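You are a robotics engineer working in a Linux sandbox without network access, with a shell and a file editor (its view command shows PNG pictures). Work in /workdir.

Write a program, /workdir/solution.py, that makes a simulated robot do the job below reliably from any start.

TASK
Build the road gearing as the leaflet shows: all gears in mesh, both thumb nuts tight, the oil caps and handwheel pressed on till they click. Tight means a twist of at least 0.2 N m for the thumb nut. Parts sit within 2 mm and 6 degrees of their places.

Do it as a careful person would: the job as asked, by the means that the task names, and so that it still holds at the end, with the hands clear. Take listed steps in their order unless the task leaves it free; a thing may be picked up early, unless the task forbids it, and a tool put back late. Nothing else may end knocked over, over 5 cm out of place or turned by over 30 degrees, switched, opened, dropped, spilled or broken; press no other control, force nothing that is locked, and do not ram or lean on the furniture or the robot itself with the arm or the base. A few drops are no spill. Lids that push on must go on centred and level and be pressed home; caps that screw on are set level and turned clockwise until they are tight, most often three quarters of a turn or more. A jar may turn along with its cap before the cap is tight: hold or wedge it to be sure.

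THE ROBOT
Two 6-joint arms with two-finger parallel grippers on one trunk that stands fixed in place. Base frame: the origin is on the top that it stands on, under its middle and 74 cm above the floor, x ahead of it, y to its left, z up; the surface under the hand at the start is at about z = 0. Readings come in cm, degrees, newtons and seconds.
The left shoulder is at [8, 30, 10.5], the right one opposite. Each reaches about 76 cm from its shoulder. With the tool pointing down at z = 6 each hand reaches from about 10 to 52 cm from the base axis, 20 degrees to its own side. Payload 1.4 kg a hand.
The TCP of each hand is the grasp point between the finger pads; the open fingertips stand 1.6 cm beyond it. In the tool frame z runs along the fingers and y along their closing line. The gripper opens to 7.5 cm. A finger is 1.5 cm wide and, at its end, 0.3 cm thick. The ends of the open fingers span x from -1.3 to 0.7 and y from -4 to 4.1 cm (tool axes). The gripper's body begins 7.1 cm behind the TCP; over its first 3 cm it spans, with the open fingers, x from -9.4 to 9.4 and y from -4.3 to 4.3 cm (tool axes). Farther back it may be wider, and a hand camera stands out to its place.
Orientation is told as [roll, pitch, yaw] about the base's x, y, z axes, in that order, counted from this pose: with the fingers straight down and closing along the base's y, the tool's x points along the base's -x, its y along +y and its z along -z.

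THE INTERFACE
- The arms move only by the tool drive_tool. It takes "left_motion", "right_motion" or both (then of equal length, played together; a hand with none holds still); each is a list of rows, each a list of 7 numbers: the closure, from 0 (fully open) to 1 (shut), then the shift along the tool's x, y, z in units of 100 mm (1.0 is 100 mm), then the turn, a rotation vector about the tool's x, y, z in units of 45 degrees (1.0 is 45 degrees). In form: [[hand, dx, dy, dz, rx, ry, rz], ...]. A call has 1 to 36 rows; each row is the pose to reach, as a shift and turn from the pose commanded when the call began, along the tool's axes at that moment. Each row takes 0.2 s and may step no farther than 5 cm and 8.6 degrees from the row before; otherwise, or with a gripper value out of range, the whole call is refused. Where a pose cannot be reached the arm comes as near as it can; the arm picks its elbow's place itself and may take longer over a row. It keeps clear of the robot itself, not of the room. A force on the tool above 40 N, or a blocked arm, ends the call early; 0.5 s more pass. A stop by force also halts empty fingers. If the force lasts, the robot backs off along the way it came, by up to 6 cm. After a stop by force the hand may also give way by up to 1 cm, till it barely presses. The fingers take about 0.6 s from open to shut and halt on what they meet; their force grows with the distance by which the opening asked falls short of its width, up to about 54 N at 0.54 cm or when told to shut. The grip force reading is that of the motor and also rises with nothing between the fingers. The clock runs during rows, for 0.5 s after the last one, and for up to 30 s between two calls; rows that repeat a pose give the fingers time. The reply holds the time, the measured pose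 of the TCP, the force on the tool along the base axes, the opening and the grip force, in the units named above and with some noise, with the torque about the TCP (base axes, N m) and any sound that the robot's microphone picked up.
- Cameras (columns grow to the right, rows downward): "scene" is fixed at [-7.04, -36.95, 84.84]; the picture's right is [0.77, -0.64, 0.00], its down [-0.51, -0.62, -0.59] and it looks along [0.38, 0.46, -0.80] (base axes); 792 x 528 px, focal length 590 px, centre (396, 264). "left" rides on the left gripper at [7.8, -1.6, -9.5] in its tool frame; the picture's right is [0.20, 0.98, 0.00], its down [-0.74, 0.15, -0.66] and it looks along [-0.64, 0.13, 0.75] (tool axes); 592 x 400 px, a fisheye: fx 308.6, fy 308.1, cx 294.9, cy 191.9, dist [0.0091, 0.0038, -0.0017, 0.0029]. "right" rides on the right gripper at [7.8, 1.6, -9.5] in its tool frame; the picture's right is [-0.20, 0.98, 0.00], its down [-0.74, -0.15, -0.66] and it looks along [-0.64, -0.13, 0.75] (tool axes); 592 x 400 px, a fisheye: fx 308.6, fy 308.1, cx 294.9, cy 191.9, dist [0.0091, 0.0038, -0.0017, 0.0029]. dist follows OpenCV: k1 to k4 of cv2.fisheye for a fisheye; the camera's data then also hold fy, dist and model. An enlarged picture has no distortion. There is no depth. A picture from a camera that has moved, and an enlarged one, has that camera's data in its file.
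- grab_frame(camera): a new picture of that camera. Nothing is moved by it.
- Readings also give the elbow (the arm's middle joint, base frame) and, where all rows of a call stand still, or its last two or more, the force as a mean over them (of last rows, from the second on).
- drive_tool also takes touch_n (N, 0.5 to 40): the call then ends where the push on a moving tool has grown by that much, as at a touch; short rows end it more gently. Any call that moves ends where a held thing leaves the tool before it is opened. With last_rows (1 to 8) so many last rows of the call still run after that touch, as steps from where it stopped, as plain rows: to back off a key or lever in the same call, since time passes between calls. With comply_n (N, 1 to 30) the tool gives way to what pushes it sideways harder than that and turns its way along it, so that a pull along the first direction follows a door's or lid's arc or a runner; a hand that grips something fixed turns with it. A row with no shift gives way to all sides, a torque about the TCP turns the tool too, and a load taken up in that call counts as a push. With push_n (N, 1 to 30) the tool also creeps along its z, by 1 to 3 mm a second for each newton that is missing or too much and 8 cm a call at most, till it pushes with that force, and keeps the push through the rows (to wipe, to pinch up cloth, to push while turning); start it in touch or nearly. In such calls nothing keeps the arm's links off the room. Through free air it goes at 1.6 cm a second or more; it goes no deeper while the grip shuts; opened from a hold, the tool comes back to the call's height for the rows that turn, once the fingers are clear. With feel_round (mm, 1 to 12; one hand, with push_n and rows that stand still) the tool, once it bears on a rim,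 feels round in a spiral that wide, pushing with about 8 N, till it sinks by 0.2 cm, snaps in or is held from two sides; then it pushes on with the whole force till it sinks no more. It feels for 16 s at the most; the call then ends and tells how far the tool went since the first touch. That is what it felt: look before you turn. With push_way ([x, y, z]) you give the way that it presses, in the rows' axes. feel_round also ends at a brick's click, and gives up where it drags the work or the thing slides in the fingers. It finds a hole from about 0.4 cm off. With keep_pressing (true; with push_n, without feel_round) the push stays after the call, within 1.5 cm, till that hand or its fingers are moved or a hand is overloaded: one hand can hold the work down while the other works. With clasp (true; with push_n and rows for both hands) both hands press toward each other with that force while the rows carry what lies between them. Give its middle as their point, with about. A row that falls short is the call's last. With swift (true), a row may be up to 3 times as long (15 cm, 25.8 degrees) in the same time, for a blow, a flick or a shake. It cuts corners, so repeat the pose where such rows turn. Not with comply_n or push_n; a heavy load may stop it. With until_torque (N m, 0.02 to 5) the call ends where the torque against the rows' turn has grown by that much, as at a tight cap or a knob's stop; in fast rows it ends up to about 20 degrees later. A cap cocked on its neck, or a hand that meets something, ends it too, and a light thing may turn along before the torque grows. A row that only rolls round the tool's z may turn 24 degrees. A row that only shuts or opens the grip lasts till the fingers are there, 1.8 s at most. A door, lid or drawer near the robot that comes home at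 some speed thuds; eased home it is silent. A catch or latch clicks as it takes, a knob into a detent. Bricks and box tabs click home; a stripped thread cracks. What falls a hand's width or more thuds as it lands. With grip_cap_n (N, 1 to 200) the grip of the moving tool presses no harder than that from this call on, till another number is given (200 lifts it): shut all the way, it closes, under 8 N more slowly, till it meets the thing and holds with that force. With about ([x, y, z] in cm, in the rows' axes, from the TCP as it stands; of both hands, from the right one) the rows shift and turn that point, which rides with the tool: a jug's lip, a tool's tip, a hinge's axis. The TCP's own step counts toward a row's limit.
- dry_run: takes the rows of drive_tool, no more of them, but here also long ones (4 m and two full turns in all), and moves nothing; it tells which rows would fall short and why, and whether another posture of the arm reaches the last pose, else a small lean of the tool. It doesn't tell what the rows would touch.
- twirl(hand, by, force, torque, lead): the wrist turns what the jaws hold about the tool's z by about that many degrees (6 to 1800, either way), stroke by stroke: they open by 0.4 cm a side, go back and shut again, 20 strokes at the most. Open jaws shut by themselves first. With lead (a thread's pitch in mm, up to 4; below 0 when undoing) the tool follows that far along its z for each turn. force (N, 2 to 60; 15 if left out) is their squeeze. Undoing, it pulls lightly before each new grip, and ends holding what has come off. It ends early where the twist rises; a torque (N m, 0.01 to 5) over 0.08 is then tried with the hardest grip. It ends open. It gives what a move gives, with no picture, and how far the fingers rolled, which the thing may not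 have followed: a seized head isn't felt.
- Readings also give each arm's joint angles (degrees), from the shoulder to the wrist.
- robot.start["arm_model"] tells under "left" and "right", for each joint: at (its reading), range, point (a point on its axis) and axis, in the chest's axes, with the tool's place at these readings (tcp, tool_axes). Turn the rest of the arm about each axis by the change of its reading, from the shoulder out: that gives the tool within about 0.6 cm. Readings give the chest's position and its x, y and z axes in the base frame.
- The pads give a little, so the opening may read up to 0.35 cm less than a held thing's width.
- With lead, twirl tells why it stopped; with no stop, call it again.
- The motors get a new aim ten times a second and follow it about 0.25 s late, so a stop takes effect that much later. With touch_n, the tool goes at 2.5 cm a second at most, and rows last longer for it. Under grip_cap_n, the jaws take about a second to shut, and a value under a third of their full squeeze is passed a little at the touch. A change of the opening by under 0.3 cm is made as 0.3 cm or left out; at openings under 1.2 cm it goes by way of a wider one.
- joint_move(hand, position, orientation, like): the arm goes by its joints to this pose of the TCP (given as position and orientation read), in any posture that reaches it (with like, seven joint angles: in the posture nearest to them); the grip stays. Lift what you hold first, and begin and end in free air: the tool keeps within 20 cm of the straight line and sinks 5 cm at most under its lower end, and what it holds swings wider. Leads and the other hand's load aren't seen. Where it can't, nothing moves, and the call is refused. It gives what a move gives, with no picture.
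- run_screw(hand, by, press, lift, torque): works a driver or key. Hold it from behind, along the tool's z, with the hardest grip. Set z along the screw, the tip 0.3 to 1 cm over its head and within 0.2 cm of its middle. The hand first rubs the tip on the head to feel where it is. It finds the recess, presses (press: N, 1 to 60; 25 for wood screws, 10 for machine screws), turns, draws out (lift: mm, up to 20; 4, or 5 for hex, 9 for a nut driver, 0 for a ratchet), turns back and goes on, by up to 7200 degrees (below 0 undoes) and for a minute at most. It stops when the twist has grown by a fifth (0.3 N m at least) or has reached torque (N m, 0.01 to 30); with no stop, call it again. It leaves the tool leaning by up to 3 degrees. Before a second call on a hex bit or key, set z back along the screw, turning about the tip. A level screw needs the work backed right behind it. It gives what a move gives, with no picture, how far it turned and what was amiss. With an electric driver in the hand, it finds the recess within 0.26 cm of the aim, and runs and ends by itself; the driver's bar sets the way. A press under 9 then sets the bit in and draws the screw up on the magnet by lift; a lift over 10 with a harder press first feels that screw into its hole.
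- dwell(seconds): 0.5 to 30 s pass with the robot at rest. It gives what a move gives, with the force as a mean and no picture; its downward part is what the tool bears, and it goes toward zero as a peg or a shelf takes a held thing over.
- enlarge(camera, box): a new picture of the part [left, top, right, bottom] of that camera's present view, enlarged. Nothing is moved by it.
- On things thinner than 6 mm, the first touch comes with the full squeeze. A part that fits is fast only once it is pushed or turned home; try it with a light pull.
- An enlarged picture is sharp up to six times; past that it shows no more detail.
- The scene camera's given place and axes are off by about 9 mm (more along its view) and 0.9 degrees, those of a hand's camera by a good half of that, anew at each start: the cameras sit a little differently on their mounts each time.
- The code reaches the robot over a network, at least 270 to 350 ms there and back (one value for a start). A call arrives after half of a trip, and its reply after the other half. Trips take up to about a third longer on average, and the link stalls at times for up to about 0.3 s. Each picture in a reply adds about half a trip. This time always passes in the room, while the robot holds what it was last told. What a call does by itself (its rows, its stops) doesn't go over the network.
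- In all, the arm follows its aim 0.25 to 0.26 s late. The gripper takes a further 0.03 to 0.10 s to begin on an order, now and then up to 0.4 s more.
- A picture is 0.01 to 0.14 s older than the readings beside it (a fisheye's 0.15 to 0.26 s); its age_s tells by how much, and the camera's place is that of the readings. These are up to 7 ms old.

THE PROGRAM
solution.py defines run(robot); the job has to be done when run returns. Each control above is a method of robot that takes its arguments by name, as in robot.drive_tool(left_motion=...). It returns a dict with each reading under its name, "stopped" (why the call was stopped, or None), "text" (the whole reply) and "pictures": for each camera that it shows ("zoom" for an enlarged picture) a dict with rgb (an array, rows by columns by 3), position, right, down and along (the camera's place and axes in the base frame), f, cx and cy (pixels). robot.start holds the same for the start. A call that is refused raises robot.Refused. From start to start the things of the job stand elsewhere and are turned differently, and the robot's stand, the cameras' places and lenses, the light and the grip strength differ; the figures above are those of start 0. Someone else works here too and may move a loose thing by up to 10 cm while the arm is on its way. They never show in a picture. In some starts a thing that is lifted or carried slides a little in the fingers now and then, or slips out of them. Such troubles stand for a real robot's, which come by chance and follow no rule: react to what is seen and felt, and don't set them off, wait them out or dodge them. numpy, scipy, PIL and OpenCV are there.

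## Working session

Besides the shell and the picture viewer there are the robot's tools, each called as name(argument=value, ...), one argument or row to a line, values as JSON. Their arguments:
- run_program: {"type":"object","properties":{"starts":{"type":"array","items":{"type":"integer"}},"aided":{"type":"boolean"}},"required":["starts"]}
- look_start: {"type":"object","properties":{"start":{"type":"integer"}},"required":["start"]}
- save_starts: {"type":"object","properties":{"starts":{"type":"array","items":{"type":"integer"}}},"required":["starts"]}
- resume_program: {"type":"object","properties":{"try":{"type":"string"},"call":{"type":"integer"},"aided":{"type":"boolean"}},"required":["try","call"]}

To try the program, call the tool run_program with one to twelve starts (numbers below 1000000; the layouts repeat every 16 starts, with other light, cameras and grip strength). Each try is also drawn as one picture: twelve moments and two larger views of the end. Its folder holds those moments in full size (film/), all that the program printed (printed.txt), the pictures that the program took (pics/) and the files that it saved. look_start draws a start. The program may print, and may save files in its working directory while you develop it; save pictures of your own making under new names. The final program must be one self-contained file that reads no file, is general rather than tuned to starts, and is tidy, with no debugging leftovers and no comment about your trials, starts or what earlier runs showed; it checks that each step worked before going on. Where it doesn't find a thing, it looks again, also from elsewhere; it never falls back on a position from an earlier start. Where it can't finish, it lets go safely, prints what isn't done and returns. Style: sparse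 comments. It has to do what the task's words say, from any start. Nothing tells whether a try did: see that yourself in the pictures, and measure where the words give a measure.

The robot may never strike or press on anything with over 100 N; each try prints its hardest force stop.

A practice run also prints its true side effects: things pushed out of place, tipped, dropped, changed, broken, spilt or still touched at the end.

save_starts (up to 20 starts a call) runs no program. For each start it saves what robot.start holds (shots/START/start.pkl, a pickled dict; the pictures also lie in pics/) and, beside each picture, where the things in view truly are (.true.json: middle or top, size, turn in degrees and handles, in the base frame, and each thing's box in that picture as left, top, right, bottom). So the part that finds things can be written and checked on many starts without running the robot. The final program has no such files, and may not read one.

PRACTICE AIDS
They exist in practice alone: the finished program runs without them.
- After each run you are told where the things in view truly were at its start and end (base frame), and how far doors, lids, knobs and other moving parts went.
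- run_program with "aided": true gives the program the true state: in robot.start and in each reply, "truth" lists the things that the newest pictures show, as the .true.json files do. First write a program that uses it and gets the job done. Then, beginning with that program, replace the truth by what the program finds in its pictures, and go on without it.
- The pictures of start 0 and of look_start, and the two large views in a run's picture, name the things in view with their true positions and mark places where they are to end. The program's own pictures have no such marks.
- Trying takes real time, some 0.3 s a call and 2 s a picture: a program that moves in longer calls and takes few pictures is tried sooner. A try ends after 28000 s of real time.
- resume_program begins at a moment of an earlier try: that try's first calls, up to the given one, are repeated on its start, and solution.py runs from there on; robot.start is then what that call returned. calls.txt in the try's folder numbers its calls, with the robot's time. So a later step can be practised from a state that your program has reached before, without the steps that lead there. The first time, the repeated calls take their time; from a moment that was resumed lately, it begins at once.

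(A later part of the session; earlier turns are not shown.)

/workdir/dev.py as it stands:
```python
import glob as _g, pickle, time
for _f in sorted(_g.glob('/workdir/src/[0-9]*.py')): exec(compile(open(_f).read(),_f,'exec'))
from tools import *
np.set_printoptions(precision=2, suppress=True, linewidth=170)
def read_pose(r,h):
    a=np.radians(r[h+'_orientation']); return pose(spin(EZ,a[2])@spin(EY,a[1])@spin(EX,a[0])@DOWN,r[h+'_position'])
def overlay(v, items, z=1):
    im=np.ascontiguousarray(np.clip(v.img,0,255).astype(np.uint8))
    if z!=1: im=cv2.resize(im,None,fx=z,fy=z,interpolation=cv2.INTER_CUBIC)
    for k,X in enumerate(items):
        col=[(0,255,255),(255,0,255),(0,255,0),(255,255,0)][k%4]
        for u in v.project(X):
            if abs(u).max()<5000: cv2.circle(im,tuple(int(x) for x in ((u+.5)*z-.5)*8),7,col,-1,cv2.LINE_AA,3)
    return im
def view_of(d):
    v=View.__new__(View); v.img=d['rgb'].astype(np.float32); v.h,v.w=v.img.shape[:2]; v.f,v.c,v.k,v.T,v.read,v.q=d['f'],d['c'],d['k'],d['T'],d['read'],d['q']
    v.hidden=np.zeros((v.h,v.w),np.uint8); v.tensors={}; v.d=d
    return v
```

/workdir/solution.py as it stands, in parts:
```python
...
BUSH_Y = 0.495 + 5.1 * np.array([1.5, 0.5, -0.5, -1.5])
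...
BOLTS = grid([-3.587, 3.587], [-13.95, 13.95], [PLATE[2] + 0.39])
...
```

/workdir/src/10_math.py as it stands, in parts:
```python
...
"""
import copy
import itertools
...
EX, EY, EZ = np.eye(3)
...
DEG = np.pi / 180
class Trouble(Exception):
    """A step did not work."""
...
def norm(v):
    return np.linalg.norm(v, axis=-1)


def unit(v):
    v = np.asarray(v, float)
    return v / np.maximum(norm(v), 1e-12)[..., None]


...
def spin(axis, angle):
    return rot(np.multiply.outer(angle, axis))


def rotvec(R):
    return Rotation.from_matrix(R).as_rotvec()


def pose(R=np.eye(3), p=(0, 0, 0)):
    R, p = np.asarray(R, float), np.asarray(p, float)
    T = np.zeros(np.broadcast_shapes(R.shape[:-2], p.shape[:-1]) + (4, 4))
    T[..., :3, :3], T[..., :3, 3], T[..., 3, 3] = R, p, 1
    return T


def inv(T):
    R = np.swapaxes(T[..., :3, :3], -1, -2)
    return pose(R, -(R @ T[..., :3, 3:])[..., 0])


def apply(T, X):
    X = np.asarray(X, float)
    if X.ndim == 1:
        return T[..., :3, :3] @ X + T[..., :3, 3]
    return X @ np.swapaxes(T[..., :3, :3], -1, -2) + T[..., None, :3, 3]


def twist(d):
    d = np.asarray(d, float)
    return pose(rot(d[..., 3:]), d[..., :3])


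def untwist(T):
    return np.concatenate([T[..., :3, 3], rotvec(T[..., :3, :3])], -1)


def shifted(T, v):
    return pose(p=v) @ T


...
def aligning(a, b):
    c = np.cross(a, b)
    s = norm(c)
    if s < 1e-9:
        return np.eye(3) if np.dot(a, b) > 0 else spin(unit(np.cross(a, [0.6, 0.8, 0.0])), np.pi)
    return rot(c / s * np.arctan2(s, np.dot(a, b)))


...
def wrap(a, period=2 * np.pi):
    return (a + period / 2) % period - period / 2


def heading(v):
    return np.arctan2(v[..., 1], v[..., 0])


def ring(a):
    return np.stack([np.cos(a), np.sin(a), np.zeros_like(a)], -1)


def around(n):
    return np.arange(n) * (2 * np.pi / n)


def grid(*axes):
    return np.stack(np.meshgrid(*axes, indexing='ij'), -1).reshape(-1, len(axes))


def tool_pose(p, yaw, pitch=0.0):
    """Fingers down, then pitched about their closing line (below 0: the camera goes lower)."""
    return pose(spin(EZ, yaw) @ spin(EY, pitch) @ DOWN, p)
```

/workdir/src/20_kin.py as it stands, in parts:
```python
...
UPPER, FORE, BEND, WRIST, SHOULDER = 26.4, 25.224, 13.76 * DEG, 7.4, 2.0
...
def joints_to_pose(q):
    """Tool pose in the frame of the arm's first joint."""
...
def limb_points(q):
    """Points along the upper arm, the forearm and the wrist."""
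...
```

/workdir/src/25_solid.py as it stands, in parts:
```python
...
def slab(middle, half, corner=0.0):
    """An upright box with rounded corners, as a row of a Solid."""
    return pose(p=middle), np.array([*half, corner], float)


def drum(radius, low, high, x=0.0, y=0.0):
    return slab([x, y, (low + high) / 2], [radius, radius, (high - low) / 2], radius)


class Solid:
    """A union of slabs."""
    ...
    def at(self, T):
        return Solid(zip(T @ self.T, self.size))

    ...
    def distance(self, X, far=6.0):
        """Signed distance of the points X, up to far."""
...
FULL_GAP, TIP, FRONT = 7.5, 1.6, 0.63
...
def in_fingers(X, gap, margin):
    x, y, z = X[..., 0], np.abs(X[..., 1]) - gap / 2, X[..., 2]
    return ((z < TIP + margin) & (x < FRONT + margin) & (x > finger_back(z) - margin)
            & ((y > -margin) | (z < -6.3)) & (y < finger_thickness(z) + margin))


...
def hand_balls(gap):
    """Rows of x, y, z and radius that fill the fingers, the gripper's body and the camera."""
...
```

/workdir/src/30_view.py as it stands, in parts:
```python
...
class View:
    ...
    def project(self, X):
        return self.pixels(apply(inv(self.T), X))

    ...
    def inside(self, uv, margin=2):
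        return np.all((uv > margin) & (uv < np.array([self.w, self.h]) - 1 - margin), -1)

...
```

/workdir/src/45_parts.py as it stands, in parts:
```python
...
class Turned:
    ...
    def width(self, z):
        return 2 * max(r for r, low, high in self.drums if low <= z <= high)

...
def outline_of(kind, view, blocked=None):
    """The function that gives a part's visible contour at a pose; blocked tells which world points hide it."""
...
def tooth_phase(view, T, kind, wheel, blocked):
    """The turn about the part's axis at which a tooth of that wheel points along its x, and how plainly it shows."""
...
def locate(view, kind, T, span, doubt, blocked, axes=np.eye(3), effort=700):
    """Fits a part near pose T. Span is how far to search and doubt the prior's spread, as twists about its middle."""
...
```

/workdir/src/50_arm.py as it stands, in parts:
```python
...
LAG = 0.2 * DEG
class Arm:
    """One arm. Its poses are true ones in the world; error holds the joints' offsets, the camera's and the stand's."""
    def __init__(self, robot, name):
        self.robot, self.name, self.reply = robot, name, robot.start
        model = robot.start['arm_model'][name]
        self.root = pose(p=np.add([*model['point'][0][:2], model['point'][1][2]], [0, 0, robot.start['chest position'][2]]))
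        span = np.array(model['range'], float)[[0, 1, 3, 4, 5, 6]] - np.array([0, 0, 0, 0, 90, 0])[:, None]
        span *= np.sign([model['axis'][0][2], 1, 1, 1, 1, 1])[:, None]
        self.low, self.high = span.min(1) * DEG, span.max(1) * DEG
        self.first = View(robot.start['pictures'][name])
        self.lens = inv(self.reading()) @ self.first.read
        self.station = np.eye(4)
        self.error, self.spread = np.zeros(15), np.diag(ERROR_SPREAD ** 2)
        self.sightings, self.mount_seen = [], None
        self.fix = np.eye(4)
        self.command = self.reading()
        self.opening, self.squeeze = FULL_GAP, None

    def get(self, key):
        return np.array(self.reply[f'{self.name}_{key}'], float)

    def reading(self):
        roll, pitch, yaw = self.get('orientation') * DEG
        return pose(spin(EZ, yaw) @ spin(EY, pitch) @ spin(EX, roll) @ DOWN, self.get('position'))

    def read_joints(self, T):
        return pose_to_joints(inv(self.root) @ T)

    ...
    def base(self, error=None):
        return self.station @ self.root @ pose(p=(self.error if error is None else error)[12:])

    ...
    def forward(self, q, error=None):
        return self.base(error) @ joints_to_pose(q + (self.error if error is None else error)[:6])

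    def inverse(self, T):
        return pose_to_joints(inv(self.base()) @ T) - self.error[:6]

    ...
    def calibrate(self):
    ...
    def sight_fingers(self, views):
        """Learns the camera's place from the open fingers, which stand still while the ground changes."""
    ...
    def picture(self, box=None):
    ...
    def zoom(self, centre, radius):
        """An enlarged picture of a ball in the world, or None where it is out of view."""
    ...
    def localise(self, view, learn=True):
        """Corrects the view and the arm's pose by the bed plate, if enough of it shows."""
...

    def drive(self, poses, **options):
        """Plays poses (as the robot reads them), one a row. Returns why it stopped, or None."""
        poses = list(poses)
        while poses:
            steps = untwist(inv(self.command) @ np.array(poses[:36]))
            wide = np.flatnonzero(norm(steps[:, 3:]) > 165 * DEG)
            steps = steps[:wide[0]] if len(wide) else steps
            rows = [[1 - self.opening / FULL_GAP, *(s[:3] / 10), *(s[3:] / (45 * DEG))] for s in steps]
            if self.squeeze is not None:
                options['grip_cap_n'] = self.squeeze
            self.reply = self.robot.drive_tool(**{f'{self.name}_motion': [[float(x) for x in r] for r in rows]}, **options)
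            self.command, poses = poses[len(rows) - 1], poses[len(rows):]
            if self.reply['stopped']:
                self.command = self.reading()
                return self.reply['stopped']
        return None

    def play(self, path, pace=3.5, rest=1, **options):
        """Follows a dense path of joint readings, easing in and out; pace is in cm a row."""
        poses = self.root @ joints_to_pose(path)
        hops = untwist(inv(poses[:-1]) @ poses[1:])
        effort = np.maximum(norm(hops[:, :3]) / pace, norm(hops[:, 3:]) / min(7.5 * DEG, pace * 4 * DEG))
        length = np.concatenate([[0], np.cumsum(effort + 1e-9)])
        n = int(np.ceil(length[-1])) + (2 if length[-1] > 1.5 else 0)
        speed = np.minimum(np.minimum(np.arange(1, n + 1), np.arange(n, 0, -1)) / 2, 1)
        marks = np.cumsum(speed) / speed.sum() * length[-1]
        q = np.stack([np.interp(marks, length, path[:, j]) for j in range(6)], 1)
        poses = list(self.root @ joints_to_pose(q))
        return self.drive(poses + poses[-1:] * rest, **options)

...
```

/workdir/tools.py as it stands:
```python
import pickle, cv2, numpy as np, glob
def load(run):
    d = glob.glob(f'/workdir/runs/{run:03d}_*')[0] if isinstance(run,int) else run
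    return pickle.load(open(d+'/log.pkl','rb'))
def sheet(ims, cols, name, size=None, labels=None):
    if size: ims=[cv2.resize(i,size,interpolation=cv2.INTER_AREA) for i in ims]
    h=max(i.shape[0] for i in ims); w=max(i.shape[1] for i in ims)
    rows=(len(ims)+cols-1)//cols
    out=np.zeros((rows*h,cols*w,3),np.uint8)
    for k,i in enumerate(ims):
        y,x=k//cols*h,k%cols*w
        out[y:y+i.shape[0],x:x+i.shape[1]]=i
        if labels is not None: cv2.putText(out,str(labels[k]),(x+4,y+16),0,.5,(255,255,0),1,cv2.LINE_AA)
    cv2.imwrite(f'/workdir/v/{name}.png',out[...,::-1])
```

```bash
cd /workdir; python3 - <<'E'
p='/workdir/src/50_arm.py'; s=open(p).read()
s=s.replace("""        self.opening, self.squeeze = FULL_GAP, None
""","""        self.opening, self.squeeze = FULL_GAP, None
        self.load = self.hold = None
""")
i=s.index("    def drive(self"); 
s=s[:i]+'''    def rows(self, poses):
        steps = untwist(inv(self.command) @ np.array(poses))
        wide = np.flatnonzero(norm(steps[:, 3:]) > 165 * DEG)
        return [[float(x) for x in (1 - self.opening / FULL_GAP, *(s[:3] / 10), *(s[3:] / (45 * DEG)))]
                for s in (steps[:wide[0]] if len(wide) else steps)]

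    def drive(self, poses, **options):
        """Plays poses (as the robot reads them), one a row. Returns why it stopped, or None."""
        poses = list(poses)
        if self.squeeze is not None:
            options['grip_cap_n'] = self.squeeze
        while poses:
            rows = self.rows(poses[:36])
            self.reply = self.robot.drive_tool(**{f'{self.name}_motion': rows}, **options)
            self.command, poses = poses[len(rows) - 1], poses[len(rows):]
            stopped = self.reply['stopped'] or ('out of reach' if 'out of reach' in self.reply['text'] else None)
            if stopped:
                self.command = self.reading()
                return stopped
        return None

    def accepts(self, path):
        """Whether the robot itself would follow a path of joint readings."""
        command, poses = self.command, self.root @ joints_to_pose(path[np.linspace(0, len(path) - 1, 24).astype(int)])
        try:
            return 'fall short' not in self.robot.dry_run(**{f'{self.name}_motion': self.rows(poses)})['text']
        except self.robot.Refused:
            return False

    def play(self, path, pace=3.5, rest=1, **options):
        """Follows a dense path of joint readings, easing in and out; pace is in cm a row."""
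        poses = self.root @ joints_to_pose(path)
        hops = untwist(inv(poses[:-1]) @ poses[1:])
        effort = np.maximum(norm(hops[:, :3]) / pace, norm(hops[:, 3:]) / min(7.5 * DEG, pace * 4 * DEG))
        length = np.concatenate([[0], np.cumsum(effort + 1e-9)])
        n = int(np.ceil(length[-1])) + (2 if length[-1] > 1.5 else 0)
        speed = np.minimum(np.minimum(np.arange(1, n + 1), np.arange(n, 0, -1)) / 2, 1)
        marks = np.cumsum(speed) / speed.sum() * length[-1]
        q = np.stack([np.interp(marks, length, path[:, j]) for j in range(6)], 1)
        poses = list(self.root @ joints_to_pose(q))
        return self.drive(poses + poses[-1:] * rest, **options)

    def follow(self, path, pace, free=True, **options):
        """Plays a path a little ahead of the joints' friction, and learns from where a free move comes to rest."""
        lead = LAG * np.clip(np.diff(path, axis=0) / np.abs(np.diff(path, axis=0)).max(1, initial=1e-9)[:, None] * 12, -1, 1)
        stopped = self.play(np.vstack([self.read_joints(self.command), path[1:] + lead]), pace, **options)
        if free and not stopped:
            felt = self.root @ joints_to_pose(self.q + lead[-1])
            self.command = self.command @ twist(0.45 * untwist(inv(self.command) @ felt))
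        return stopped

    def travel(self, stops, pace=3.5):
        """Goes by joints through the given joint readings."""
        self.fix = np.eye(4)
        stopped = self.follow(joint_path([self.q, *stops]), pace)
        if stopped:
            raise Trouble(f'the {self.name} arm was stopped: {stopped}')

    def trace(self, poses, pace=1.5, **options):
        """Goes through true poses that lie close together."""
        path = self.inverse(np.array(poses) @ inv(self.fix))
        if self.slack(path).min() < 0:
            raise Trouble(f'the {self.name} arm is at its limit')
        return self.follow(path, pace, **options)

    def move(self, *stops, pace=1.5, **options):
        """Goes in straight lines through true poses."""
        return self.trace(line([self.T, *stops]), pace, **options)

    def settle(self, T, point, within=0.05, tries=3):
        """Brings a point (in the tool frame) to where it is with the tool at T."""
        for _ in range(tries):
            stopped = self.move(T)
            if stopped:
                raise Trouble(f'the {self.name} arm was stopped: {stopped}')
            if norm((apply(self.T, point) - apply(T, point)) * [1, 1, 0.4]) < within:
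                break

    def grip(self, opening, squeeze=None):
        self.opening, self.squeeze = float(np.clip(opening, 0, FULL_GAP)), squeeze or self.squeeze
        return self.drive([self.command] * 2)


def joint_path(stops, step=1.5 * DEG):
    path = [np.array(stops[:1])]
    for a, b in zip(stops, stops[1:]):
        path.append(np.linspace(a, b, int(np.abs(b - a).max() / step) + 2)[1:])
    return np.concatenate(path)


def line(stops, step=0.4):
    poses = [stops[0]]
    for a, b in zip(stops, stops[1:]):
        d = untwist(inv(a) @ b)
        poses += list(a @ twist(np.linspace(0, d, int(max(norm(d[:3]), 12 * norm(d[3:])) / step) + 2)[1:]))
    return np.array(poses)


'''
s=s.replace("command, poses = self.command, self.root","poses = self.root")
open(p,'w').write(s)
E
cat > src/55_plan.py <<'E'
# ---------------------------------------------------------------- planning

PAD = np.array([0.02, 0.0, 1.0])
SPINS = pose(spin(EZ, around(24)))


@dataclass(eq=False)
class Part:
    kind: object
    T: np.ndarray
    seat: object = None

    @property
    def centre(self):
        return apply(self.T, self.kind.middle)


@dataclass(eq=False)
class Seat:
    """A part's place: its foot begins to engage at the height entry and is home at z."""
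    kind: object
    y: float
    z: float
    entry: float
    part: Part = None

    @property
    def T(self):
        return pose(p=[0, self.y, self.z])


@dataclass
class Grasps:
    """Tool poses in a part's frame, with the width held and a cost for each."""
    G: np.ndarray
    width: np.ndarray
    cost: np.ndarray


@functools.cache
def grasps_of(kind):
    rows = []
    if kind is BRIDGE:
        for y, yaw, pitch, back in itertools.product((0.5, 3.0, -2.0), (90, -90), range(-40, 41, 5), (0.35, 0.55)):
            R = tool_pose([0, 0, 0], yaw * DEG, pitch * DEG)[:3, :3]
            rows.append((pose(R, [0, y, 0.45] - R @ (PAD + back * EZ)), 2.4, (pitch / 25) ** 2 + abs(y - 0.5) / 2 + back))
    else:
        for (k, z), pitch, back in itertools.product(enumerate(kind.grips), np.arange(-90, 91, 6), (0, 0.22, 0.42)):
            R = tool_pose([0, 0, 0], 0, pitch * DEG)[:3, :3]
            rows.append((pose(R, z * EZ - R @ (PAD + back * EZ)), kind.width(z), min((pitch / 25) ** 2, 3) + 0.7 * k + 2 * back))
    fits = [(kind.solid.distance(apply(G, balls(w + 0.7)[:, :3])) - balls(w + 0.7)[:, 3]).min() > 0.12 for G, w, _ in rows]
    return Grasps(*(np.array(column) for column in zip(*itertools.compress(rows, fits))))


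@functools.cache
def sized_balls(gap):
    return hand_balls(gap)


def balls(gap):
    return sized_balls(round(float(gap), 1))


def to_segment(P, a, b):
    a, b = np.asarray(a, float)[..., None, :], np.asarray(b, float)[..., None, :]
    t = np.clip(((P - a) * (b - a)).sum(-1) / ((b - a) ** 2).sum(-1), 0, 1)
    return norm(P - a - t[..., None] * (b - a))


def self_room(arm, q):
    """How far the joint readings q keep the hand beyond the robot's own margin to its body."""
    limbs, hand = limb_points(q), balls(5.0)[::3]
    hand = np.concatenate([hand, balls(5.0)[-8:]])
    P = np.concatenate([apply(joints_to_pose(q), hand[:, :3]), limbs[:, -2:]], 1)
    r, mast = np.append(hand[:, 3], [3, 3]), [0.9, 0] - arm.root[:2, 3]
    return np.min([(to_segment(P, -10 * EZ, 0 * EZ) - r).min(1) - 7.0,
                   (to_segment(P, SHOULDER * ring(q[:, 0]), limbs[:, 2]) - r).min(1) - 6.0,
                   (norm(P[..., :2] - mast) - r).min(1) - 2.5, norm(limbs[..., :2] - mast).min(1) - 5.0], 0)


def room(arm, q, solid, gap, skin=None):
    """Spare room of the arm (and of points in the tool frame) at joint readings q; more is asked far from the pads."""
    hand = balls(gap) if skin is None else np.concatenate([balls(gap), np.pad(skin, ((0, 0), (0, 1)))])
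    need = hand[:, 3] + 0.08 + 0.07 * norm(hand[:, :3] - PAD) * (hand[:, 3] > 0)
    spare = (solid.distance(apply(arm.forward(q), hand[:, :3]), 7.0) - need).min(1)
    limbs = apply(arm.base(), limb_points(q + arm.error[:6]))
    return np.minimum(spare, solid.distance(limbs, 9.0).min(1) - 5.5)


def arm_solid(arm):
    T = arm.T
    limbs = apply(arm.base(), limb_points(arm.q + arm.error[:6]))
    return (Solid(drum(4.5, p[2] - 4.5, p[2] + 4.5, *p[:2]) for p in limbs)
            + Solid([slab([-4.2, 0, -8.5], [5.6, 5.5, 10.2]), slab([6, 0, -10.5], [4.5, 3.3, 2.5])]).at(T))


def reach_costs(arm, poses, solid, gaps, lifts):
    """For each tool pose, a cost (inf if it can't be) of standing there and at the given lifts above it."""
    cost = np.zeros(len(poses))
    for level, lift in enumerate(lifts):
        alive = np.flatnonzero(cost < np.inf)
        q = arm.inverse(pose(p=np.multiply.outer(np.broadcast_to(lift, len(poses))[alive], EZ)) @ poses[alive])
        slack = arm.slack(q)
        cost[alive] += np.where(slack > 3.5 * DEG, np.clip(1 - slack / (14 * DEG), 0, 1) * 0.8, np.inf)
        alive, q = alive[slack > 3.5 * DEG], q[slack > 3.5 * DEG]
        for gap in np.unique(gaps[alive]):
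            pick = gaps[alive] == gap
            own, spare = self_room(arm, q[pick]), room(arm, q[pick], solid, gap)
            cost[alive[pick]] += np.where((own > 0) & (spare > 0), np.clip(1 - own / 4, 0, 1) * 1.5
                                          + np.clip(1 - spare / (0.8 if level else 0.4), 0, 1), np.inf)
    return cost


def find_route(arm, goal, solid, margin=1.3):
    """Joint readings to pass on a clear way to goal, or None."""
    start, gap = arm.q, max(arm.gap, arm.opening)
    skin = None if arm.load is None else apply(arm.hold, arm.load.kind.skin)
    ends = np.array([start, goal])
    at_ends, own_at_ends = room(arm, ends, solid, gap, skin), self_room(arm, ends)

    def clear(stops):
        path = joint_path([start, *stops, goal], 2 * DEG)
        P = apply(arm.forward(path), [[0, 0, 1.6], [8, 0, -10], [-9, 0, -8]])
        away = np.stack([norm(P - P[k]).max(1) for k in (0, -1)], 1)
        need = np.minimum((at_ends - 0.15 + 0.2 * away).min(1), margin)
        own = np.minimum((own_at_ends - 0.3 + 0.15 * away).min(1), 3.0)
        return (arm.slack(path[1:]).min() > 0 and (self_room(arm, path) > own).all()
                and (room(arm, path[::3], solid, gap, skin) > need[::3]).all() and (room(arm, path, solid, gap, skin) > need).all())

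    def raised(q):
        options = [[]] + [[q - angle * DEG * np.eye(6)[1]] for angle in (10, 22, 36)]
        for lift in (3, 7):
            up = arm.inverse(shifted(arm.forward(q), lift * EZ))
            options += [[up], [up, up - 16 * DEG * np.eye(6)[1]]] if arm.slack(up) > DEG else []
        return options

    def length(stops):
        return np.abs(np.diff([start, *stops, goal], axis=0) * [1.5, 2, 1.5, 1, 1, 1]).max(1).sum() + 0.1 * len(stops)

    plain = sorted((a + b[::-1] for a in raised(start) for b in raised(goal)), key=length)
    rng = np.random.default_rng(0)
    roundabout = []
    for _ in range(250):
        via = start + rng.uniform(0.1, 0.9, 6) * (goal - start) + rng.normal([0, -18, -8, 0, 0, 0], [14, 14, 14, 25, 22, 25]) * DEG
        stops = plain[rng.integers(len(plain))]
        roundabout.append([s for s in stops if norm(s - start) < norm(s - goal)] + [via]
                          + [s for s in stops if norm(s - start) >= norm(s - goal)])
    return next((stops + [goal] for stops in plain + sorted(roundabout, key=length) if clear(stops)), None)


E
sed -i 's/^import copy$/import copy\nimport functools/' src/10_math.py
cat > exp/b5.py <<'E'
from dev import *
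for k in (AXLE,PINION,SHORT,TALL,DOUBLE,FINAL,PILLAR,NUT,CAP,WHEEL,BRIDGE):
    t=time.time(); g=grasps_of(k); p=np.degrees(np.arctan2(g.G[:,0,0]*0-g.G[:,0,2],-g.G[:,2,2]))
    print(k.name,len(g.G),p.min().round(),p.max().round(),np.unique(g.width),round(time.time()-t,2))
print(len(balls(3)))
E
./py exp/b5.py
```

```text
stub axle 279 -90.0 90.0 [1.2] 0.03
pinion shaft 186 -90.0 90.0 [1.2 1.8] 0.04
short spacer 93 -90.0 90.0 [2] 0.01
tall spacer 93 -90.0 90.0 [2] 0.01
double gear 66 -90.0 66.0 [2] 0.02
final drive gear 66 -90.0 54.0 [2.2] 0.02
pillar 186 -90.0 90.0 [1.6] 0.02
thumb nut 93 -90.0 90.0 [2.72] 0.01
oil cap 93 -90.0 90.0 [1.7] 0.01
handwheel 93 -90.0 90.0 [4.8] 0.01
bearing bridge 195 -0.0 0.0 [2.4] 0.04
140
```

```bash
cd /workdir; head -12 runs/009_start0/calls.txt; cat > src/60_hands.py <<'E'
# ---------------------------------------------------------------- handling

BED = Solid([slab([0, 0, 1.3], [5.4, 15.7, 1.3])] + [drum(1.19, 2.6, 3.6, 0, y) for y in BUSH_Y]
            + [drum(0.4, 2.6, STUD_TOP, 0, y) for y in STUD_Y] + [drum(0.6, 2.6, 3.0, x, y) for x, y, _ in BOLTS])
TABLE = Solid([slab([0, 0, -10], [200, 200, 10])])


@dataclass
class Plan:
    arm: Arm
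    part: Part
    G: np.ndarray
    width: float
    pick: np.ndarray
    place: np.ndarray
    cost: float
    seat: Seat = None


def top_of(kind, T):
    return apply(T, kind.skin)[:, 2].max()


def hover_lift(kind, T, poses, least):
    return np.maximum(top_of(kind, T) + 1.4 - apply(poses, TIP * EZ)[..., 2], least)


def canonical(kind, T):
    """The same pose with the upper end on top and, for a round part, its x in the plumb plane through its axis."""
    if kind is BRIDGE:
        return T
    if kind.two_ended and T[2, 2] < 0:
        T = T @ pose(spin(EX, np.pi), kind.height * EZ)
    if abs(T[2, 2]) > 0.99:
        return T
    y = unit(np.cross(EZ, T[:3, 2]))
    return pose(np.stack([np.cross(y, T[:3, 2]), y, T[:3, 2]], 1), T[:3, 3])


class Hands:
    """The two arms, what they know of the bench, and how they take, carry and put down its parts."""

    def __init__(self, robot):
        self.robot, self.arms = robot, [Arm(robot, 'left'), Arm(robot, 'right')]
        self.parts, self.fixtures = [], TABLE

    def other(self, arm):
        return self.arms[arm is self.arms[0]]

    def solid(self, *without):
        carried = [a.load for a in self.arms]
        return sum((p.kind.solid.at(p.T) for p in self.parts if p not in without and p not in carried), self.fixtures)

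    def blocker(self, arm, view, *without):
        solid, tool = self.solid(*without), arm.mount() @ inv(view.T)
        if arm.load and arm.load not in without:
            solid = solid + arm.load.kind.solid.at(inv(tool) @ arm.hold)
        return lambda X: (solid.distance(X, 0.05) < -0.05) | in_fingers(apply(tool, X), arm.gap, 0.05)

    def home(self, arm):
        return np.array([np.sign(arm.root[1, 3]) * 22, -12, 78, 62, 0, 0]) * DEG

    def park(self, arm):
        if np.abs(arm.q - self.home(arm)).max() > 3 * DEG:
            self.go(arm, self.home(arm), False)

    def go(self, arm, q, make_way=True):
        other = self.other(arm)
        if make_way:
            self.park(other)
        stops = find_route(arm, q, self.solid() + arm_solid(other))
        if stops is None:
            raise Trouble(f'no clear way for the {arm.name} arm')
        arm.travel(stops, 3.0 if arm.load else 4.0)

    def choices(self, arm, kind, T, solid, least_lift, spare, wanted=None):
        """For each grasp of a part at T: the lowest cost, and the tool pose that has it."""
        grasps = grasps_of(kind)
        poses = T @ (np.eye(4)[None] if kind is BRIDGE else SPINS)[None] @ grasps.G[:, None]
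        usable = (np.abs(poses[..., 2, 1]) < (0.5 if kind is BRIDGE else 0.16)) & (poses[..., 2, 2] < 0.1)
        if wanted is not None:
            usable &= wanted[:, None]
        lift = hover_lift(kind, T, poses[usable], least_lift)
        costs = np.full(usable.shape, np.inf)
        gaps = np.broadcast_to(np.minimum(grasps.width[:, None] + spare, FULL_GAP), usable.shape)[usable]
        costs[usable] = reach_costs(arm, poses[usable], solid, gaps, (0.0, lift, lift / 2)) + 4 * np.abs(poses[usable][:, 2, 1])
        return costs.min(1), poses[np.arange(len(poses)), costs.argmin(1)]

    def plan(self, part, T, lift, seat=None, arms=None):
        """The best way to take the part and put it at T with one grasp, or None."""
        best, grasps, solid = None, grasps_of(part.kind), self.solid(part)
        for arm in arms or self.arms:
            taking, picks = self.choices(arm, part.kind, canonical(part.kind, part.T), solid, 3.0, 1.1)
            putting, places = self.choices(arm, part.kind, T, solid, lift, 0.8, taking < np.inf)
            cost = taking + putting + grasps.cost
            k = cost.argmin()
            if cost[k] < (best.cost if best else np.inf):
                best = Plan(arm, part, grasps.G[k], grasps.width[k], picks[k], places[k], cost[k], seat)
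        return best

    def look_at(self, arm, part, span, doubt, radius=None):
        kind = part.kind
        view = arm.zoom(part.centre, radius or kind.extent + span[0] + 1.5) if kind is not BRIDGE else arm.picture()
        if view is None:
            return None
        fit = locate(view, kind, part.T, span, doubt, self.blocker(arm, view, part))
        note('look', arm, view, kind, fit)
        return fit

    def fetch(self, plan):
        arm, part, kind = plan.arm, plan.part, plan.part.kind
        lift = hover_lift(kind, part.T, plan.pick, 3.0) * EZ
        arm.opening = min(plan.width + 1.5, FULL_GAP)
        self.go(arm, arm.inverse(shifted(plan.pick, lift)))
        before = part.T
        turns = kind is BRIDGE or abs(part.T[2, 2]) < 0.99
        fit = self.look_at(arm, part, [1, 1, 0.2, 0, 0, 0.1 * turns], [1, 1, 0.12, 0.01, 0.01, 0.2 if turns else 0.001])
        if fit is None or fit.score < 0.33:
            raise Trouble(f'the {kind.name} is not where it was')
        part.T = fit.T
        pick = fit.T @ inv(before) @ plan.pick if kind is BRIDGE else self.carried_over(kind, before, fit.T, plan.pick)
        arm.settle(shifted(pick, lift * 0.8), PAD, 0.15, 2)
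        stopped = arm.move(pick, touch_n=7)
        log('  descent', stopped, 'miss', arm.T[:3, 3] - pick[:3, 3], 'F', arm.get('contact_force'))
        if stopped:
            raise Trouble('met something')
        arm.grip(0, 30)
        log('  gap', arm.gap, 'of', plan.width, 'force', arm.get('finger_force'), arm.get('contact_force'))
        if abs(arm.gap - plan.width + 0.1) > 0.35:
            raise Trouble('missed')
        arm.load, arm.hold = part, inv(arm.T) @ part.T
        arm.hold[1, 3] -= apply(arm.hold, apply(plan.G, PAD) * [0, 1, 1])[1]
        stopped = arm.move(shifted(arm.T, lift + 0.5 * EZ), free=False)
        log('  lift', stopped, arm.gap, arm.get('contact_force'))

    def carried_over(self, kind, before, after, T):
        a, b = apply(before, kind.middle), apply(after, kind.middle)
        return pose(p=b) @ pose(aligning(before[:3, 2], after[:3, 2])) @ pose(p=-a) @ T

    def study_hold(self, arm, slack=1.0):
        kind, part = arm.load.kind, arm.load
        view = arm.zoom(apply(arm.T @ arm.hold, kind.middle), kind.extent + 1.0) if kind is not BRIDGE else arm.picture()
        tool = view.T @ inv(arm.mount())
        fit = locate(view, kind, tool @ arm.hold, slack * np.array([0.4, 0.1, 0.4, 0.02, 0.08, 0.02]),
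                     slack * np.array([0.15, 0.06, 0.12, 0.012, 0.05, 0.012]), self.blocker(arm, view, part), tool[:3, :3])
        note('hold', arm, view, kind, fit)
        hold = inv(tool) @ fit.T
        log('  hold change', apply(hold, kind.middle) - apply(arm.hold, kind.middle), 'foot', hold[:3, 3] - arm.hold[:3, 3],
            'tilt', rotvec(aligning(arm.hold[:3, 2], hold[:3, 2])) / DEG, 'score', fit.score)
        if fit.score > 0.25:
            arm.hold = hold
        return fit.score

    def sight(self, arm):
        view = arm.picture()
        ok = arm.localise(view)
        log('  sight', ok, arm.fix[:3, 3], rotvec(arm.fix[:3, :3]) / DEG)
        note('sight', arm, view)
        return view

    def aimed(self, arm, T, like, mate=None):
        """The tool pose near like that holds the load at T, turned about its axis as it comes."""
        kind, held = arm.load.kind, like @ arm.hold
        if kind is BRIDGE:
            return T @ inv(arm.hold)
        R = aligning(held[:3, 2], T[:3, 2]) @ held[:3, :3]
        if mate is not None:
            n = kind.wheels[0][0]
            R = spin(EZ, wrap(mate - heading(R[:, 0]), 2 * np.pi / n)) @ R
        return pose(R, T[:3, 3]) @ inv(arm.hold)


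E
cat > exp/devlib.py <<'E'
import pickle, time, os, traceback
LOG = []
NOW = [None]
def log(*a):
    with open('log.txt', 'a') as f: print(*[np.round(x, 2).tolist() if isinstance(x, (np.ndarray, float, np.floating)) else x for x in a], file=f)
def keep(tag, arm, v, **k):
    LOG.append(dict(tag=tag, h=arm.name, rgb=cv2.imencode('.jpg', v.img.astype(np.uint8), [1, 97, cv2.IMWRITE_JPEG_SAMPLING_FACTOR, cv2.IMWRITE_JPEG_SAMPLING_FACTOR_444])[1], f=v.f, c=v.c, k=v.k, T=v.T, read=v.read, q=getattr(v, 'q', None), gap=arm.gap, tool=arm.T, mount=arm.mount(), lens=arm.lens, hold=arm.hold, load=arm.load and arm.load.kind.name, **k))
def note(tag, arm, v, kind=None, fit=None):
    keep(tag, arm, v, kind=kind and kind.name, fit=fit and fit.T, score=fit and fit.score)
    log('   #%d' % (len(LOG) - 1), tag, kind.name if kind else '', fit.score if fit else '')
def save():
    pickle.dump(LOG, open('log.pkl', 'wb'))
class Counted:
    def __init__(self, robot, n=0): self.r, self.n, self.start, self.Refused, self.t, self.last = robot, n, robot.start, robot.Refused, 0, None
    def __getattr__(self, name):
        f = getattr(self.r, name)
        def call(**k):
            self.n += 1; out = f(**k); self.t = out.get('t', self.t); self.last = out
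            if 'sound' in out.get('text', '') or 'click' in out.get('text', ''): log('   TEXT', [l for l in out['text'].split('\n') if 'sound' in l or 'click' in l])
            return out
        return call
KINDS_BY_NAME = {k.name: k for k in (AXLE, PINION, SHORT, TALL, DOUBLE, FINAL, PILLAR, NUT, CAP, WHEEL, BRIDGE)}
class Pk(pickle.Pickler):
    def persistent_id(self, o):
        if isinstance(o, Counted): return 'robot'
        if isinstance(o, (Turned, Bridge)): return 'kind:' + o.name
        if isinstance(o, type) and globals().get(o.__name__) is o: return 'cls:' + o.__name__
def checkpoint(job, name):
    for a in job.arms: a.reply = {k: v for k, v in a.reply.items() if k != 'pictures'}
    Pk(open(f'state_{name}.pkl', 'wb')).dump(job); log('CHECKPOINT', name, 'call', job.robot.n, 't', job.robot.t)
def restore(robot, path):
    class Up(pickle.Unpickler):
        def persistent_load(self, p): return robot if p == 'robot' else KINDS_BY_NAME[p[5:]] if p[:5] == 'kind:' else globals()[p[4:]]
    return Up(open(path, 'rb')).load()
E
cat > exp/m1.py <<'E'
def setup(robot):
    job = Hands(robot); L, R = job.arms
    y0 = max(t['centre'][1] for t in robot.start['truth'] if t['name'] == 'pillar') + 21.95
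    for A in (L, R):
        A.station = pose(p=[-25.5, -y0, 0])
    leaf = Solid([slab([0, 0, 0], [1, 21, 16])]).at(pose(spin(EY, 35 * DEG), [24.5, 0.6, 0]) @ pose(p=[0.8, 0, 15]))
    job.fixtures = TABLE + BED + leaf + Solid([slab([10, -25.4, 1], [12, 6.6, 1]), slab([11, 0, 0.6], [0.8, 11, 0.6]), slab([11, 10.3, 0.6], [1.7, 0.7, 0.6]), slab([11, -10.3, 0.6], [1.7, 0.7, 0.6]),
        drum(5.8, 0, 9, -25.5, -y0), slab([10, 75 - y0, 7], [40, 20, 7]), slab([10, -75 - y0, 7], [40, 20, 7])] + [drum(4.5, 0, 12, -19.5, s * 30 - y0) for s in (1, -1)])
    for A in (L, R):
        A.travel([A.inverse(tool_pose([6.5, (30 if A is L else -30) - y0, 14], 0, -5 * DEG)), job.home(A)])
    r = robot.grab_frame(camera='scene'); seen = []
    for t in robot.start['truth'] + r['truth']:
        k = KINDS_BY_NAME[t['name']]; c = np.add(t['centre'], [-25.5, -y0, 0])
        if any(n == k.name and norm(c - d) < 0.7 for n, d in seen): continue
        seen.append((k.name, c))
        if k is BRIDGE: T = pose(spin(EZ, (t['yaw'] + 90) * DEG), [c[0], c[1], t['foot_top_z'][0]])
        elif t['tilt'] > 20: T = pose(spin(EZ, t['yaw'] * DEG) @ spin(EY, t['tilt'] * DEG), c) @ pose(p=-k.middle)
        else: T = pose(p=[c[0], c[1], t['foot_top_z'][0]])
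        job.parts.append(Part(k, T))
    log([(p.kind.name, p.centre.round(1).tolist()) for p in job.parts])
    rng = np.random.default_rng(2)
    for A in (L, R):
        views = []; solid = job.solid()
        while len(views) < 7:
            T = tool_pose([rng.uniform(-13, 8), rng.uniform(-22, 22), rng.uniform(13.5, 20)], rng.uniform(-np.pi, np.pi), rng.uniform(-35, 35) * DEG)
            q = A.inverse(T)
            if A.slack(q) < 3 * DEG or room(A, q[None], solid, 7.5)[0] < 2.5 or self_room(A, q[None])[0] < 4: continue
            v = A.first; v.T = T @ A.mount()
            uv = v.project(grid([-4, 4], [-14, 0, 14], [2.3]))
            if not (v.inside(uv, 15) & (uv[:, 1] < 230)).sum() >= 5: continue
            job.park(job.other(A))
            stops = find_route(A, q, solid + arm_solid(job.other(A)), 3.0)
            if stops is None: continue
            A.travel(stops); views.append(job.sight(A))
        log('fingers', A.sight_fingers(views).support); A.calibrate()
    job.seats = [Seat(PINION, BUSH_Y[0], 2.05, 3.6)] + [Seat(AXLE, y, 2.0, 3.6) for y in BUSH_Y[1:]]
    job.seats += [Seat(SHORT, BUSH_Y[2], 3.6, 8.5), Seat(TALL, BUSH_Y[3], 3.6, 8.5), Seat(DOUBLE, BUSH_Y[1], 3.6, 8.5), Seat(DOUBLE, BUSH_Y[2], 4.6, 8.5), Seat(FINAL, BUSH_Y[3], 5.6, 8.5)]
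    job.seats += [Seat(PILLAR, y, 2.6, STUD_TOP) for y in STUD_Y] + [Seat(BRIDGE, 0, 7.8, 10.15)]
    job.phase = 0
    return job

def spots(job, part):
    P = grid(np.arange(-20, 22, 3.), np.arange(-24, 25, 3.), [1.0]); s = Solid(job.solid(part).slabs[1:])
    free = s.distance(P, 9) - part.kind.radius
    P = P[free > 3]; return P[np.argsort(norm(P[:, :2] - [0, 0]) - free[free > 3].clip(0, 5))] * [1, 1, 0]

def mount(job, seat):
    for attempt in range(3):
        loose = [p for p in job.parts if p.kind is seat.kind and p.seat is None]
        t0 = time.time()
        plans = [p for p in (job.plan(p, seat.T, seat.entry - seat.z + 1.5, seat) for p in loose) if p]
        if not plans:
            part = loose[0]
            for c in spots(job, part)[:25]:
                first = job.plan(part, pose(p=c), 3.0)
                if first:
                    job.parts.remove(part); second = job.plan(Part(part.kind, pose(p=c)), seat.T, seat.entry - seat.z + 1.5); job.parts.append(part)
                    if second: break
            else: raise Trouble('no plan')
            log('RELAY', part.kind.name, first.arm.name, c, round(time.time() - t0, 1))
            job.fetch(first); arm = first.arm
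            job.go(arm, arm.inverse(shifted(first.place, 3 * EZ))); job.sight(arm); job.study_hold(arm)
            T = job.aimed(arm, pose(p=c), first.place); arm.settle(shifted(T, EZ), PAD, 0.2)
            log('  down', arm.move(shifted(T, -0.1 * EZ), pace=0.4, touch_n=5, free=False)); part.T = arm.T @ arm.hold
            arm.grip(first.width + 1); arm.load = None; arm.move(shifted(arm.T, hover_lift(part.kind, part.T, arm.T, 3) * EZ)); part.T = pose(p=[*part.T[:2, 3], 0])
            continue
        plan = min(plans, key=lambda p: p.cost); arm, part, kind = plan.arm, plan.part, seat.kind
        log('MOUNT', kind.name, seat.y, arm.name, 'cost', plan.cost, 'G', plan.G[:3, 3], 'pitch', np.arctan2(-plan.G[0, 2], -plan.G[2, 2]) / DEG, 'plan s', round(time.time() - t0, 1), 't', job.robot.t)
        job.fetch(plan)
        up = seat.entry - seat.z
        job.go(arm, arm.inverse(shifted(plan.place, (up + 1.5) * EZ)))
        mate = None
        if kind.wheels and kind is not PINION: mate = (12 * (-np.pi / 2 - job.phase) - np.pi) / 28 + np.pi / 2
        offsets = [(0, 0), (0, 0), (.15, 0), (-.15, 0), (0, .15), (0, -.15)]
        for k, off in enumerate(offsets):
            job.sight(arm); job.study_hold(arm)
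            T = shifted(job.aimed(arm, seat.T, plan.place, mate), [*off, 0])
            arm.settle(shifted(T, (up + 0.5) * EZ), arm.hold[:3, 3])
            log('  at', (arm.T @ arm.hold)[:3, 3] - seat.T[:3, 3])
            stopped = arm.move(shifted(T, (up - 0.5) * EZ), shifted(T, -0.25 * EZ), pace=0.5, touch_n=7, free=False, rest=2)
            foot = (arm.T @ arm.hold)[:3, 3] - seat.T[:3, 3]
            log('  insert', stopped, 'foot', foot, 'up', up, 'F', arm.get('contact_force'), 'M', arm.get('moment'), 'gap', arm.gap)
            if foot[2] < 0.45: break
            v = job.sight(arm); z = arm.zoom((arm.T @ arm.hold)[:3, 3], kind.radius + 2.5)
            if z: note('stuck', arm, z)
            arm.move(shifted(T, (up + 0.8) * EZ), free=False)
        else: raise Trouble('does not go in')
        arm.grip(plan.width + 0.9); arm.load = None; part.T = pose((arm.T @ arm.hold)[:3, :3], seat.T[:3, 3]); part.T[:3, :3] = aligning(part.T[:3, 2], EZ) @ part.T[:3, :3]; part.seat = seat; seat.part = part
        arm.move(shifted(arm.T, hover_lift(kind, seat.T, arm.T, up + 1.5) * EZ), free=False)
        arm.grip(FULL_GAP); job.sight(arm)
        fit = job.look_at(arm, part, [0.2, 0.2, 0.6, 0, 0, 0], [0.05, 0.05, 0.5, 0.02, 0.02, 0.001])
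        log('  placed', fit.T[:3, 3] - seat.T[:3, 3], 'axis', fit.T[:3, 2] / DEG, fit.score)
        if kind is PINION: job.phase = heading(fit.T[:3, 0])
        if kind is DOUBLE:
            v = arm.zoom(part.centre, 4); ph, sc = tooth_phase(v, fit.T, kind, kind.wheels[1], job.blocker(arm, v, part)); job.phase = heading(fit.T[:3, 0]) + ph; log('  phase', ph / DEG, sc)
        return

def run(robot):
    robot = Counted(robot)
    try:
        job = setup(robot); checkpoint(job, 'setup')
        for k, seat in enumerate(job.seats):
            mount(job, seat); checkpoint(job, k)
        job.park(job.arms[0]); job.park(job.arms[1])
    except Exception: log(traceback.format_exc())
    save()
E
python3 - <<'E'
p='/workdir/dev.py'; s=open(p).read()
s=s.replace("v.img=d['rgb'].astype(np.float32);","v.img=(d['rgb'] if d['rgb'].ndim==3 else cv2.imdecode(d['rgb'],1)).astype(np.float32);")
s+='''
KINDS_BY_NAME = {k.name: k for k in (AXLE, PINION, SHORT, TALL, DOUBLE, FINAL, PILLAR, NUT, CAP, WHEEL, BRIDGE)}
def log(*a): print(*[np.round(x, 2).tolist() if isinstance(x, (np.ndarray, float, np.floating)) else x for x in a])
def note(*a): pass
def show(run, ids, name='a', cols=4, size=440):
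    L=load(run); ims=[]
    for i in ids:
        d=L[i]; v=view_of(d); items=[]
        if d.get('fit') is not None: items=[apply(d['fit'],outline_of(KINDS_BY_NAME[d['kind']],v)(d['fit']).X)]
        im=overlay(v,items); ims.append(cv2.resize(im,(size,int(size*v.h/v.w)),interpolation=cv2.INTER_AREA))
    sheet(ims,cols,name,None,[f"{i} {L[i]['tag']} {L[i].get('score') or 0:.2f}" for i in ids])
'''
open(p,'w').write(s)
E
cat > show <<'E'
#!/bin/bash
# ./show RUNDIR "1 2 3" [cols] [size]
cd /workdir; ./py -c "
from dev import *
show('/workdir/runs/$1',[int(x) for x in '$2'.split()],'a',${3:-4},${4:-440})"
E
chmod +x show; ./mk exp/m1.py
```

```text
1 1.9 s drive_tool
2 4.4 s drive_tool
3 6.5 s drive_tool
4 8.9 s drive_tool
5 12.4 s drive_tool
6 12.8 s grab_frame
7 16.7 s drive_tool
8 17.0 s grab_frame
9 19.5 s drive_tool
10 19.8 s grab_frame
11 21.9 s drive_tool
12 22.3 s grab_frame
```

run_program(
  starts=[3,7,2,13],
  aided=true,
)

```text
start 3: the simulator could not run this start; take another

start 7: the simulator could not run this start; take another

start 2: the simulator could not run this start; take another

start 13: the simulator could not run this start; take another
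```

```bash
cd /workdir; ls -la runs | tail -8; ls -la runs/011* 2>/dev/null | head -30; wc solution.py; python3 -c "
import importlib.util,time
t=time.time(); s=importlib.util.spec_from_file_location('solution','solution.py'); m=importlib.util.module_from_spec(s); s.loader.exec_module(m); print('ok',time.time()-t)"; free -m; df -h /workdir /tmp
```

```text
drwxr-xr-x  4 agent agent 4096 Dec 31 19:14 009_start4
drwxr-xr-x  4 agent agent 4096 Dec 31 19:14 009_start9
drwxr-xr-x  4 agent agent 4096 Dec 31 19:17 010_start0
drwxr-xr-x  4 agent agent 4096 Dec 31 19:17 010_start5
drwxr-xr-x  4 agent agent 4096 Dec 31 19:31 011_start13
drwxr-xr-x  4 agent agent 4096 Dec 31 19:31 011_start2
drwxr-xr-x  4 agent agent 4096 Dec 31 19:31 011_start3
drwxr-xr-x  4 agent agent 4096 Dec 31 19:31 011_start7
runs/011_start13:
total 88
drwxr-xr-x  4 agent agent  4096 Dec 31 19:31 .
drwxr-xr-x 24 agent agent  4096 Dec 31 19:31 ..
drwxr-xr-x  2 agent agent  4096 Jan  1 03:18 .link
-rw-r--r--  1 agent agent   627 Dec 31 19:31 log.txt
drwxr-xr-x  2 agent agent  4096 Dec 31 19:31 pics
-rw-r--r--  1 agent agent     0 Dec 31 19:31 printed.txt
-rw-r--r--  1 agent agent 65924 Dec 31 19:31 solution.py

runs/011_start2:
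total 88
drwxr-xr-x  4 agent agent  4096 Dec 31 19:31 .
drwxr-xr-x 24 agent agent  4096 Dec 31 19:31 ..
drwxr-xr-x  2 agent agent  4096 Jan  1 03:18 .link
-rw-r--r--  1 agent agent   561 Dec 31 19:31 log.txt
drwxr-xr-x  2 agent agent  4096 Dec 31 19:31 pics
-rw-r--r--  1 agent agent     0 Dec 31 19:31 printed.txt
-rw-r--r--  1 agent agent 65924 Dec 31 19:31 solution.py

runs/011_start3:
total 88
drwxr-xr-x  4 agent agent  4096 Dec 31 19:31 .
drwxr-xr-x 24 agent agent  4096 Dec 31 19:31 ..
drwxr-xr-x  2 agent agent  4096 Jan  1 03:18 .link
-rw-r--r--  1 agent agent   563 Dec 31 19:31 log.txt
drwxr-xr-x  2 agent agent  4096 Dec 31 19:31 pics
-rw-r--r--  1 agent agent     0 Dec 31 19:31 printed.txt
-rw-r--r--  1 agent agent 65924 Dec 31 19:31 solution.py

 1404  8781 65924 solution.py
ok 0.40365004539489746
               total        used        free      shared  buff/cache   available
Mem:            3984         365        3569          13         271        3618
Swap:              0           0           0
Filesystem      Size  Used Avail Use% Mounted on
/dev/vda        252G  2.6G   79G   4% /
/dev/vda        252G  2.6G   79G   4% /
```

```bash
cd /workdir; cat runs/011_start3/log.txt; echo; ls -la runs/011_start3/.link runs/011_start3/pics; ps aux --sort=-%cpu | head -8
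```

```text
[('stub axle', [9.0, -21.2, 3.6]), ('stub axle', [9.0, -25.4, 3.6]), ('stub axle', [9.0, -29.6, 3.6]), ('pinion shaft', [18.4, 0.4, 4.1]), ('short spacer', [-16.7, 1.8, 0.5]), ('tall spacer', [-1.2, 20.7, 1.0]), ('double gear', [-11.0, 29.6, 1.6]), ('double gear', [15.9, 24.7, 1.6]), ('final drive gear', [-9.7, 11.6, 1.1]), ('bearing bridge', [11.0, -0.2, 1.6]), ('pillar', [3.0, -22.0, 4.6]), ('pillar', [3.0, -29.0, 4.6]), ('thumb nut', [24.2, -30.0, 0.7]), ('thumb nut', [-13.5, -11.0, 0.7]), ('oil cap', [21.0, -11.8, 0.9]), ('oil cap', [9.2, -38.2, 0.9])]

runs/011_start3/.link:
total 48
drwxr-xr-x 2 agent agent 4096 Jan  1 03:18 .
drwxr-xr-x 4 agent agent 4096 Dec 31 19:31 ..
-rw-r--r-- 1 agent agent 5018 Jan  1  1970 answer0
-rw-r--r-- 1 agent agent 3695 Jan  1  1970 answer1
-rw-r--r-- 1 agent agent 3695 Jan  1  1970 answer2
-rw-r--r-- 1 agent agent 2168 Jan  1  1970 answer3
-rw-r--r-- 1 agent agent 1810 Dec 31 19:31 call1
-rw-r--r-- 1 agent agent 1798 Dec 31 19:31 call2
-rw-r--r-- 1 agent agent   66 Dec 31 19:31 call3
-rw-r--r-- 1 agent agent    4 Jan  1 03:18 end
-rw-r--r-- 1 agent agent    5 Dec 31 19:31 pid
-rw-r--r-- 1 agent agent    0 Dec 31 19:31 up

runs/011_start3/pics:
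total 1868
drwxr-xr-x 2 agent agent   4096 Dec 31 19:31 .
drwxr-xr-x 4 agent agent   4096 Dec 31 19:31 ..
-rw-r--r-- 1 agent agent    272 Jan  1  1970 000_left.json
-rw-r--r-- 1 agent agent 355264 Jan  1  1970 000_left.png
-rw-r--r-- 1 agent agent    271 Jan  1  1970 000_right.json
-rw-r--r-- 1 agent agent 286924 Jan  1  1970 000_right.png
-rw-r--r-- 1 agent agent    197 Jan  1  1970 000_scene.json
-rw-r--r-- 1 agent agent 623542 Jan  1  1970 000_scene.png
-rw-r--r-- 1 agent agent    197 Jan  1  1970 004_scene.json
-rw-r--r-- 1 agent agent 612057 Jan  1  1970 004_scene.png
USER       PID %CPU %MEM    VSZ   RSS TTY      STAT START   TIME COMMAND
root      1138  0.5  0.0      0     0 ?        I     2026   2:49 [kdamond.0]
root         1  0.3  0.3  64984 13224 ?        S<Ll  2026   1:58 /process_api --firecracker-init --addr 0.0.0.0:2024 --max-ws-buffer-size 32768 --block-local-connections --log-vsock-port 5002 --control-vsock-port 5001 --listen-vsock-port 2024 --tcp-readiness-only --auth-required
root      2964  0.0  0.0      0     0 ?        I    03:18   0:00 [kworker/0:2-virtio_vsock]
root      2963  0.0  0.0      0     0 ?        I    03:18   0:00 [kworker/1:1-virtio_vsock]
root       711  0.0  0.0      0     0 ?        I     2026   0:03 [kworker/0:0-cgroup_pidlist_destroy]
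root      2625  0.0  0.0      0     0 ?        I     2026   0:02 [kworker/1:0-cgroup_pidlist_destroy]
```

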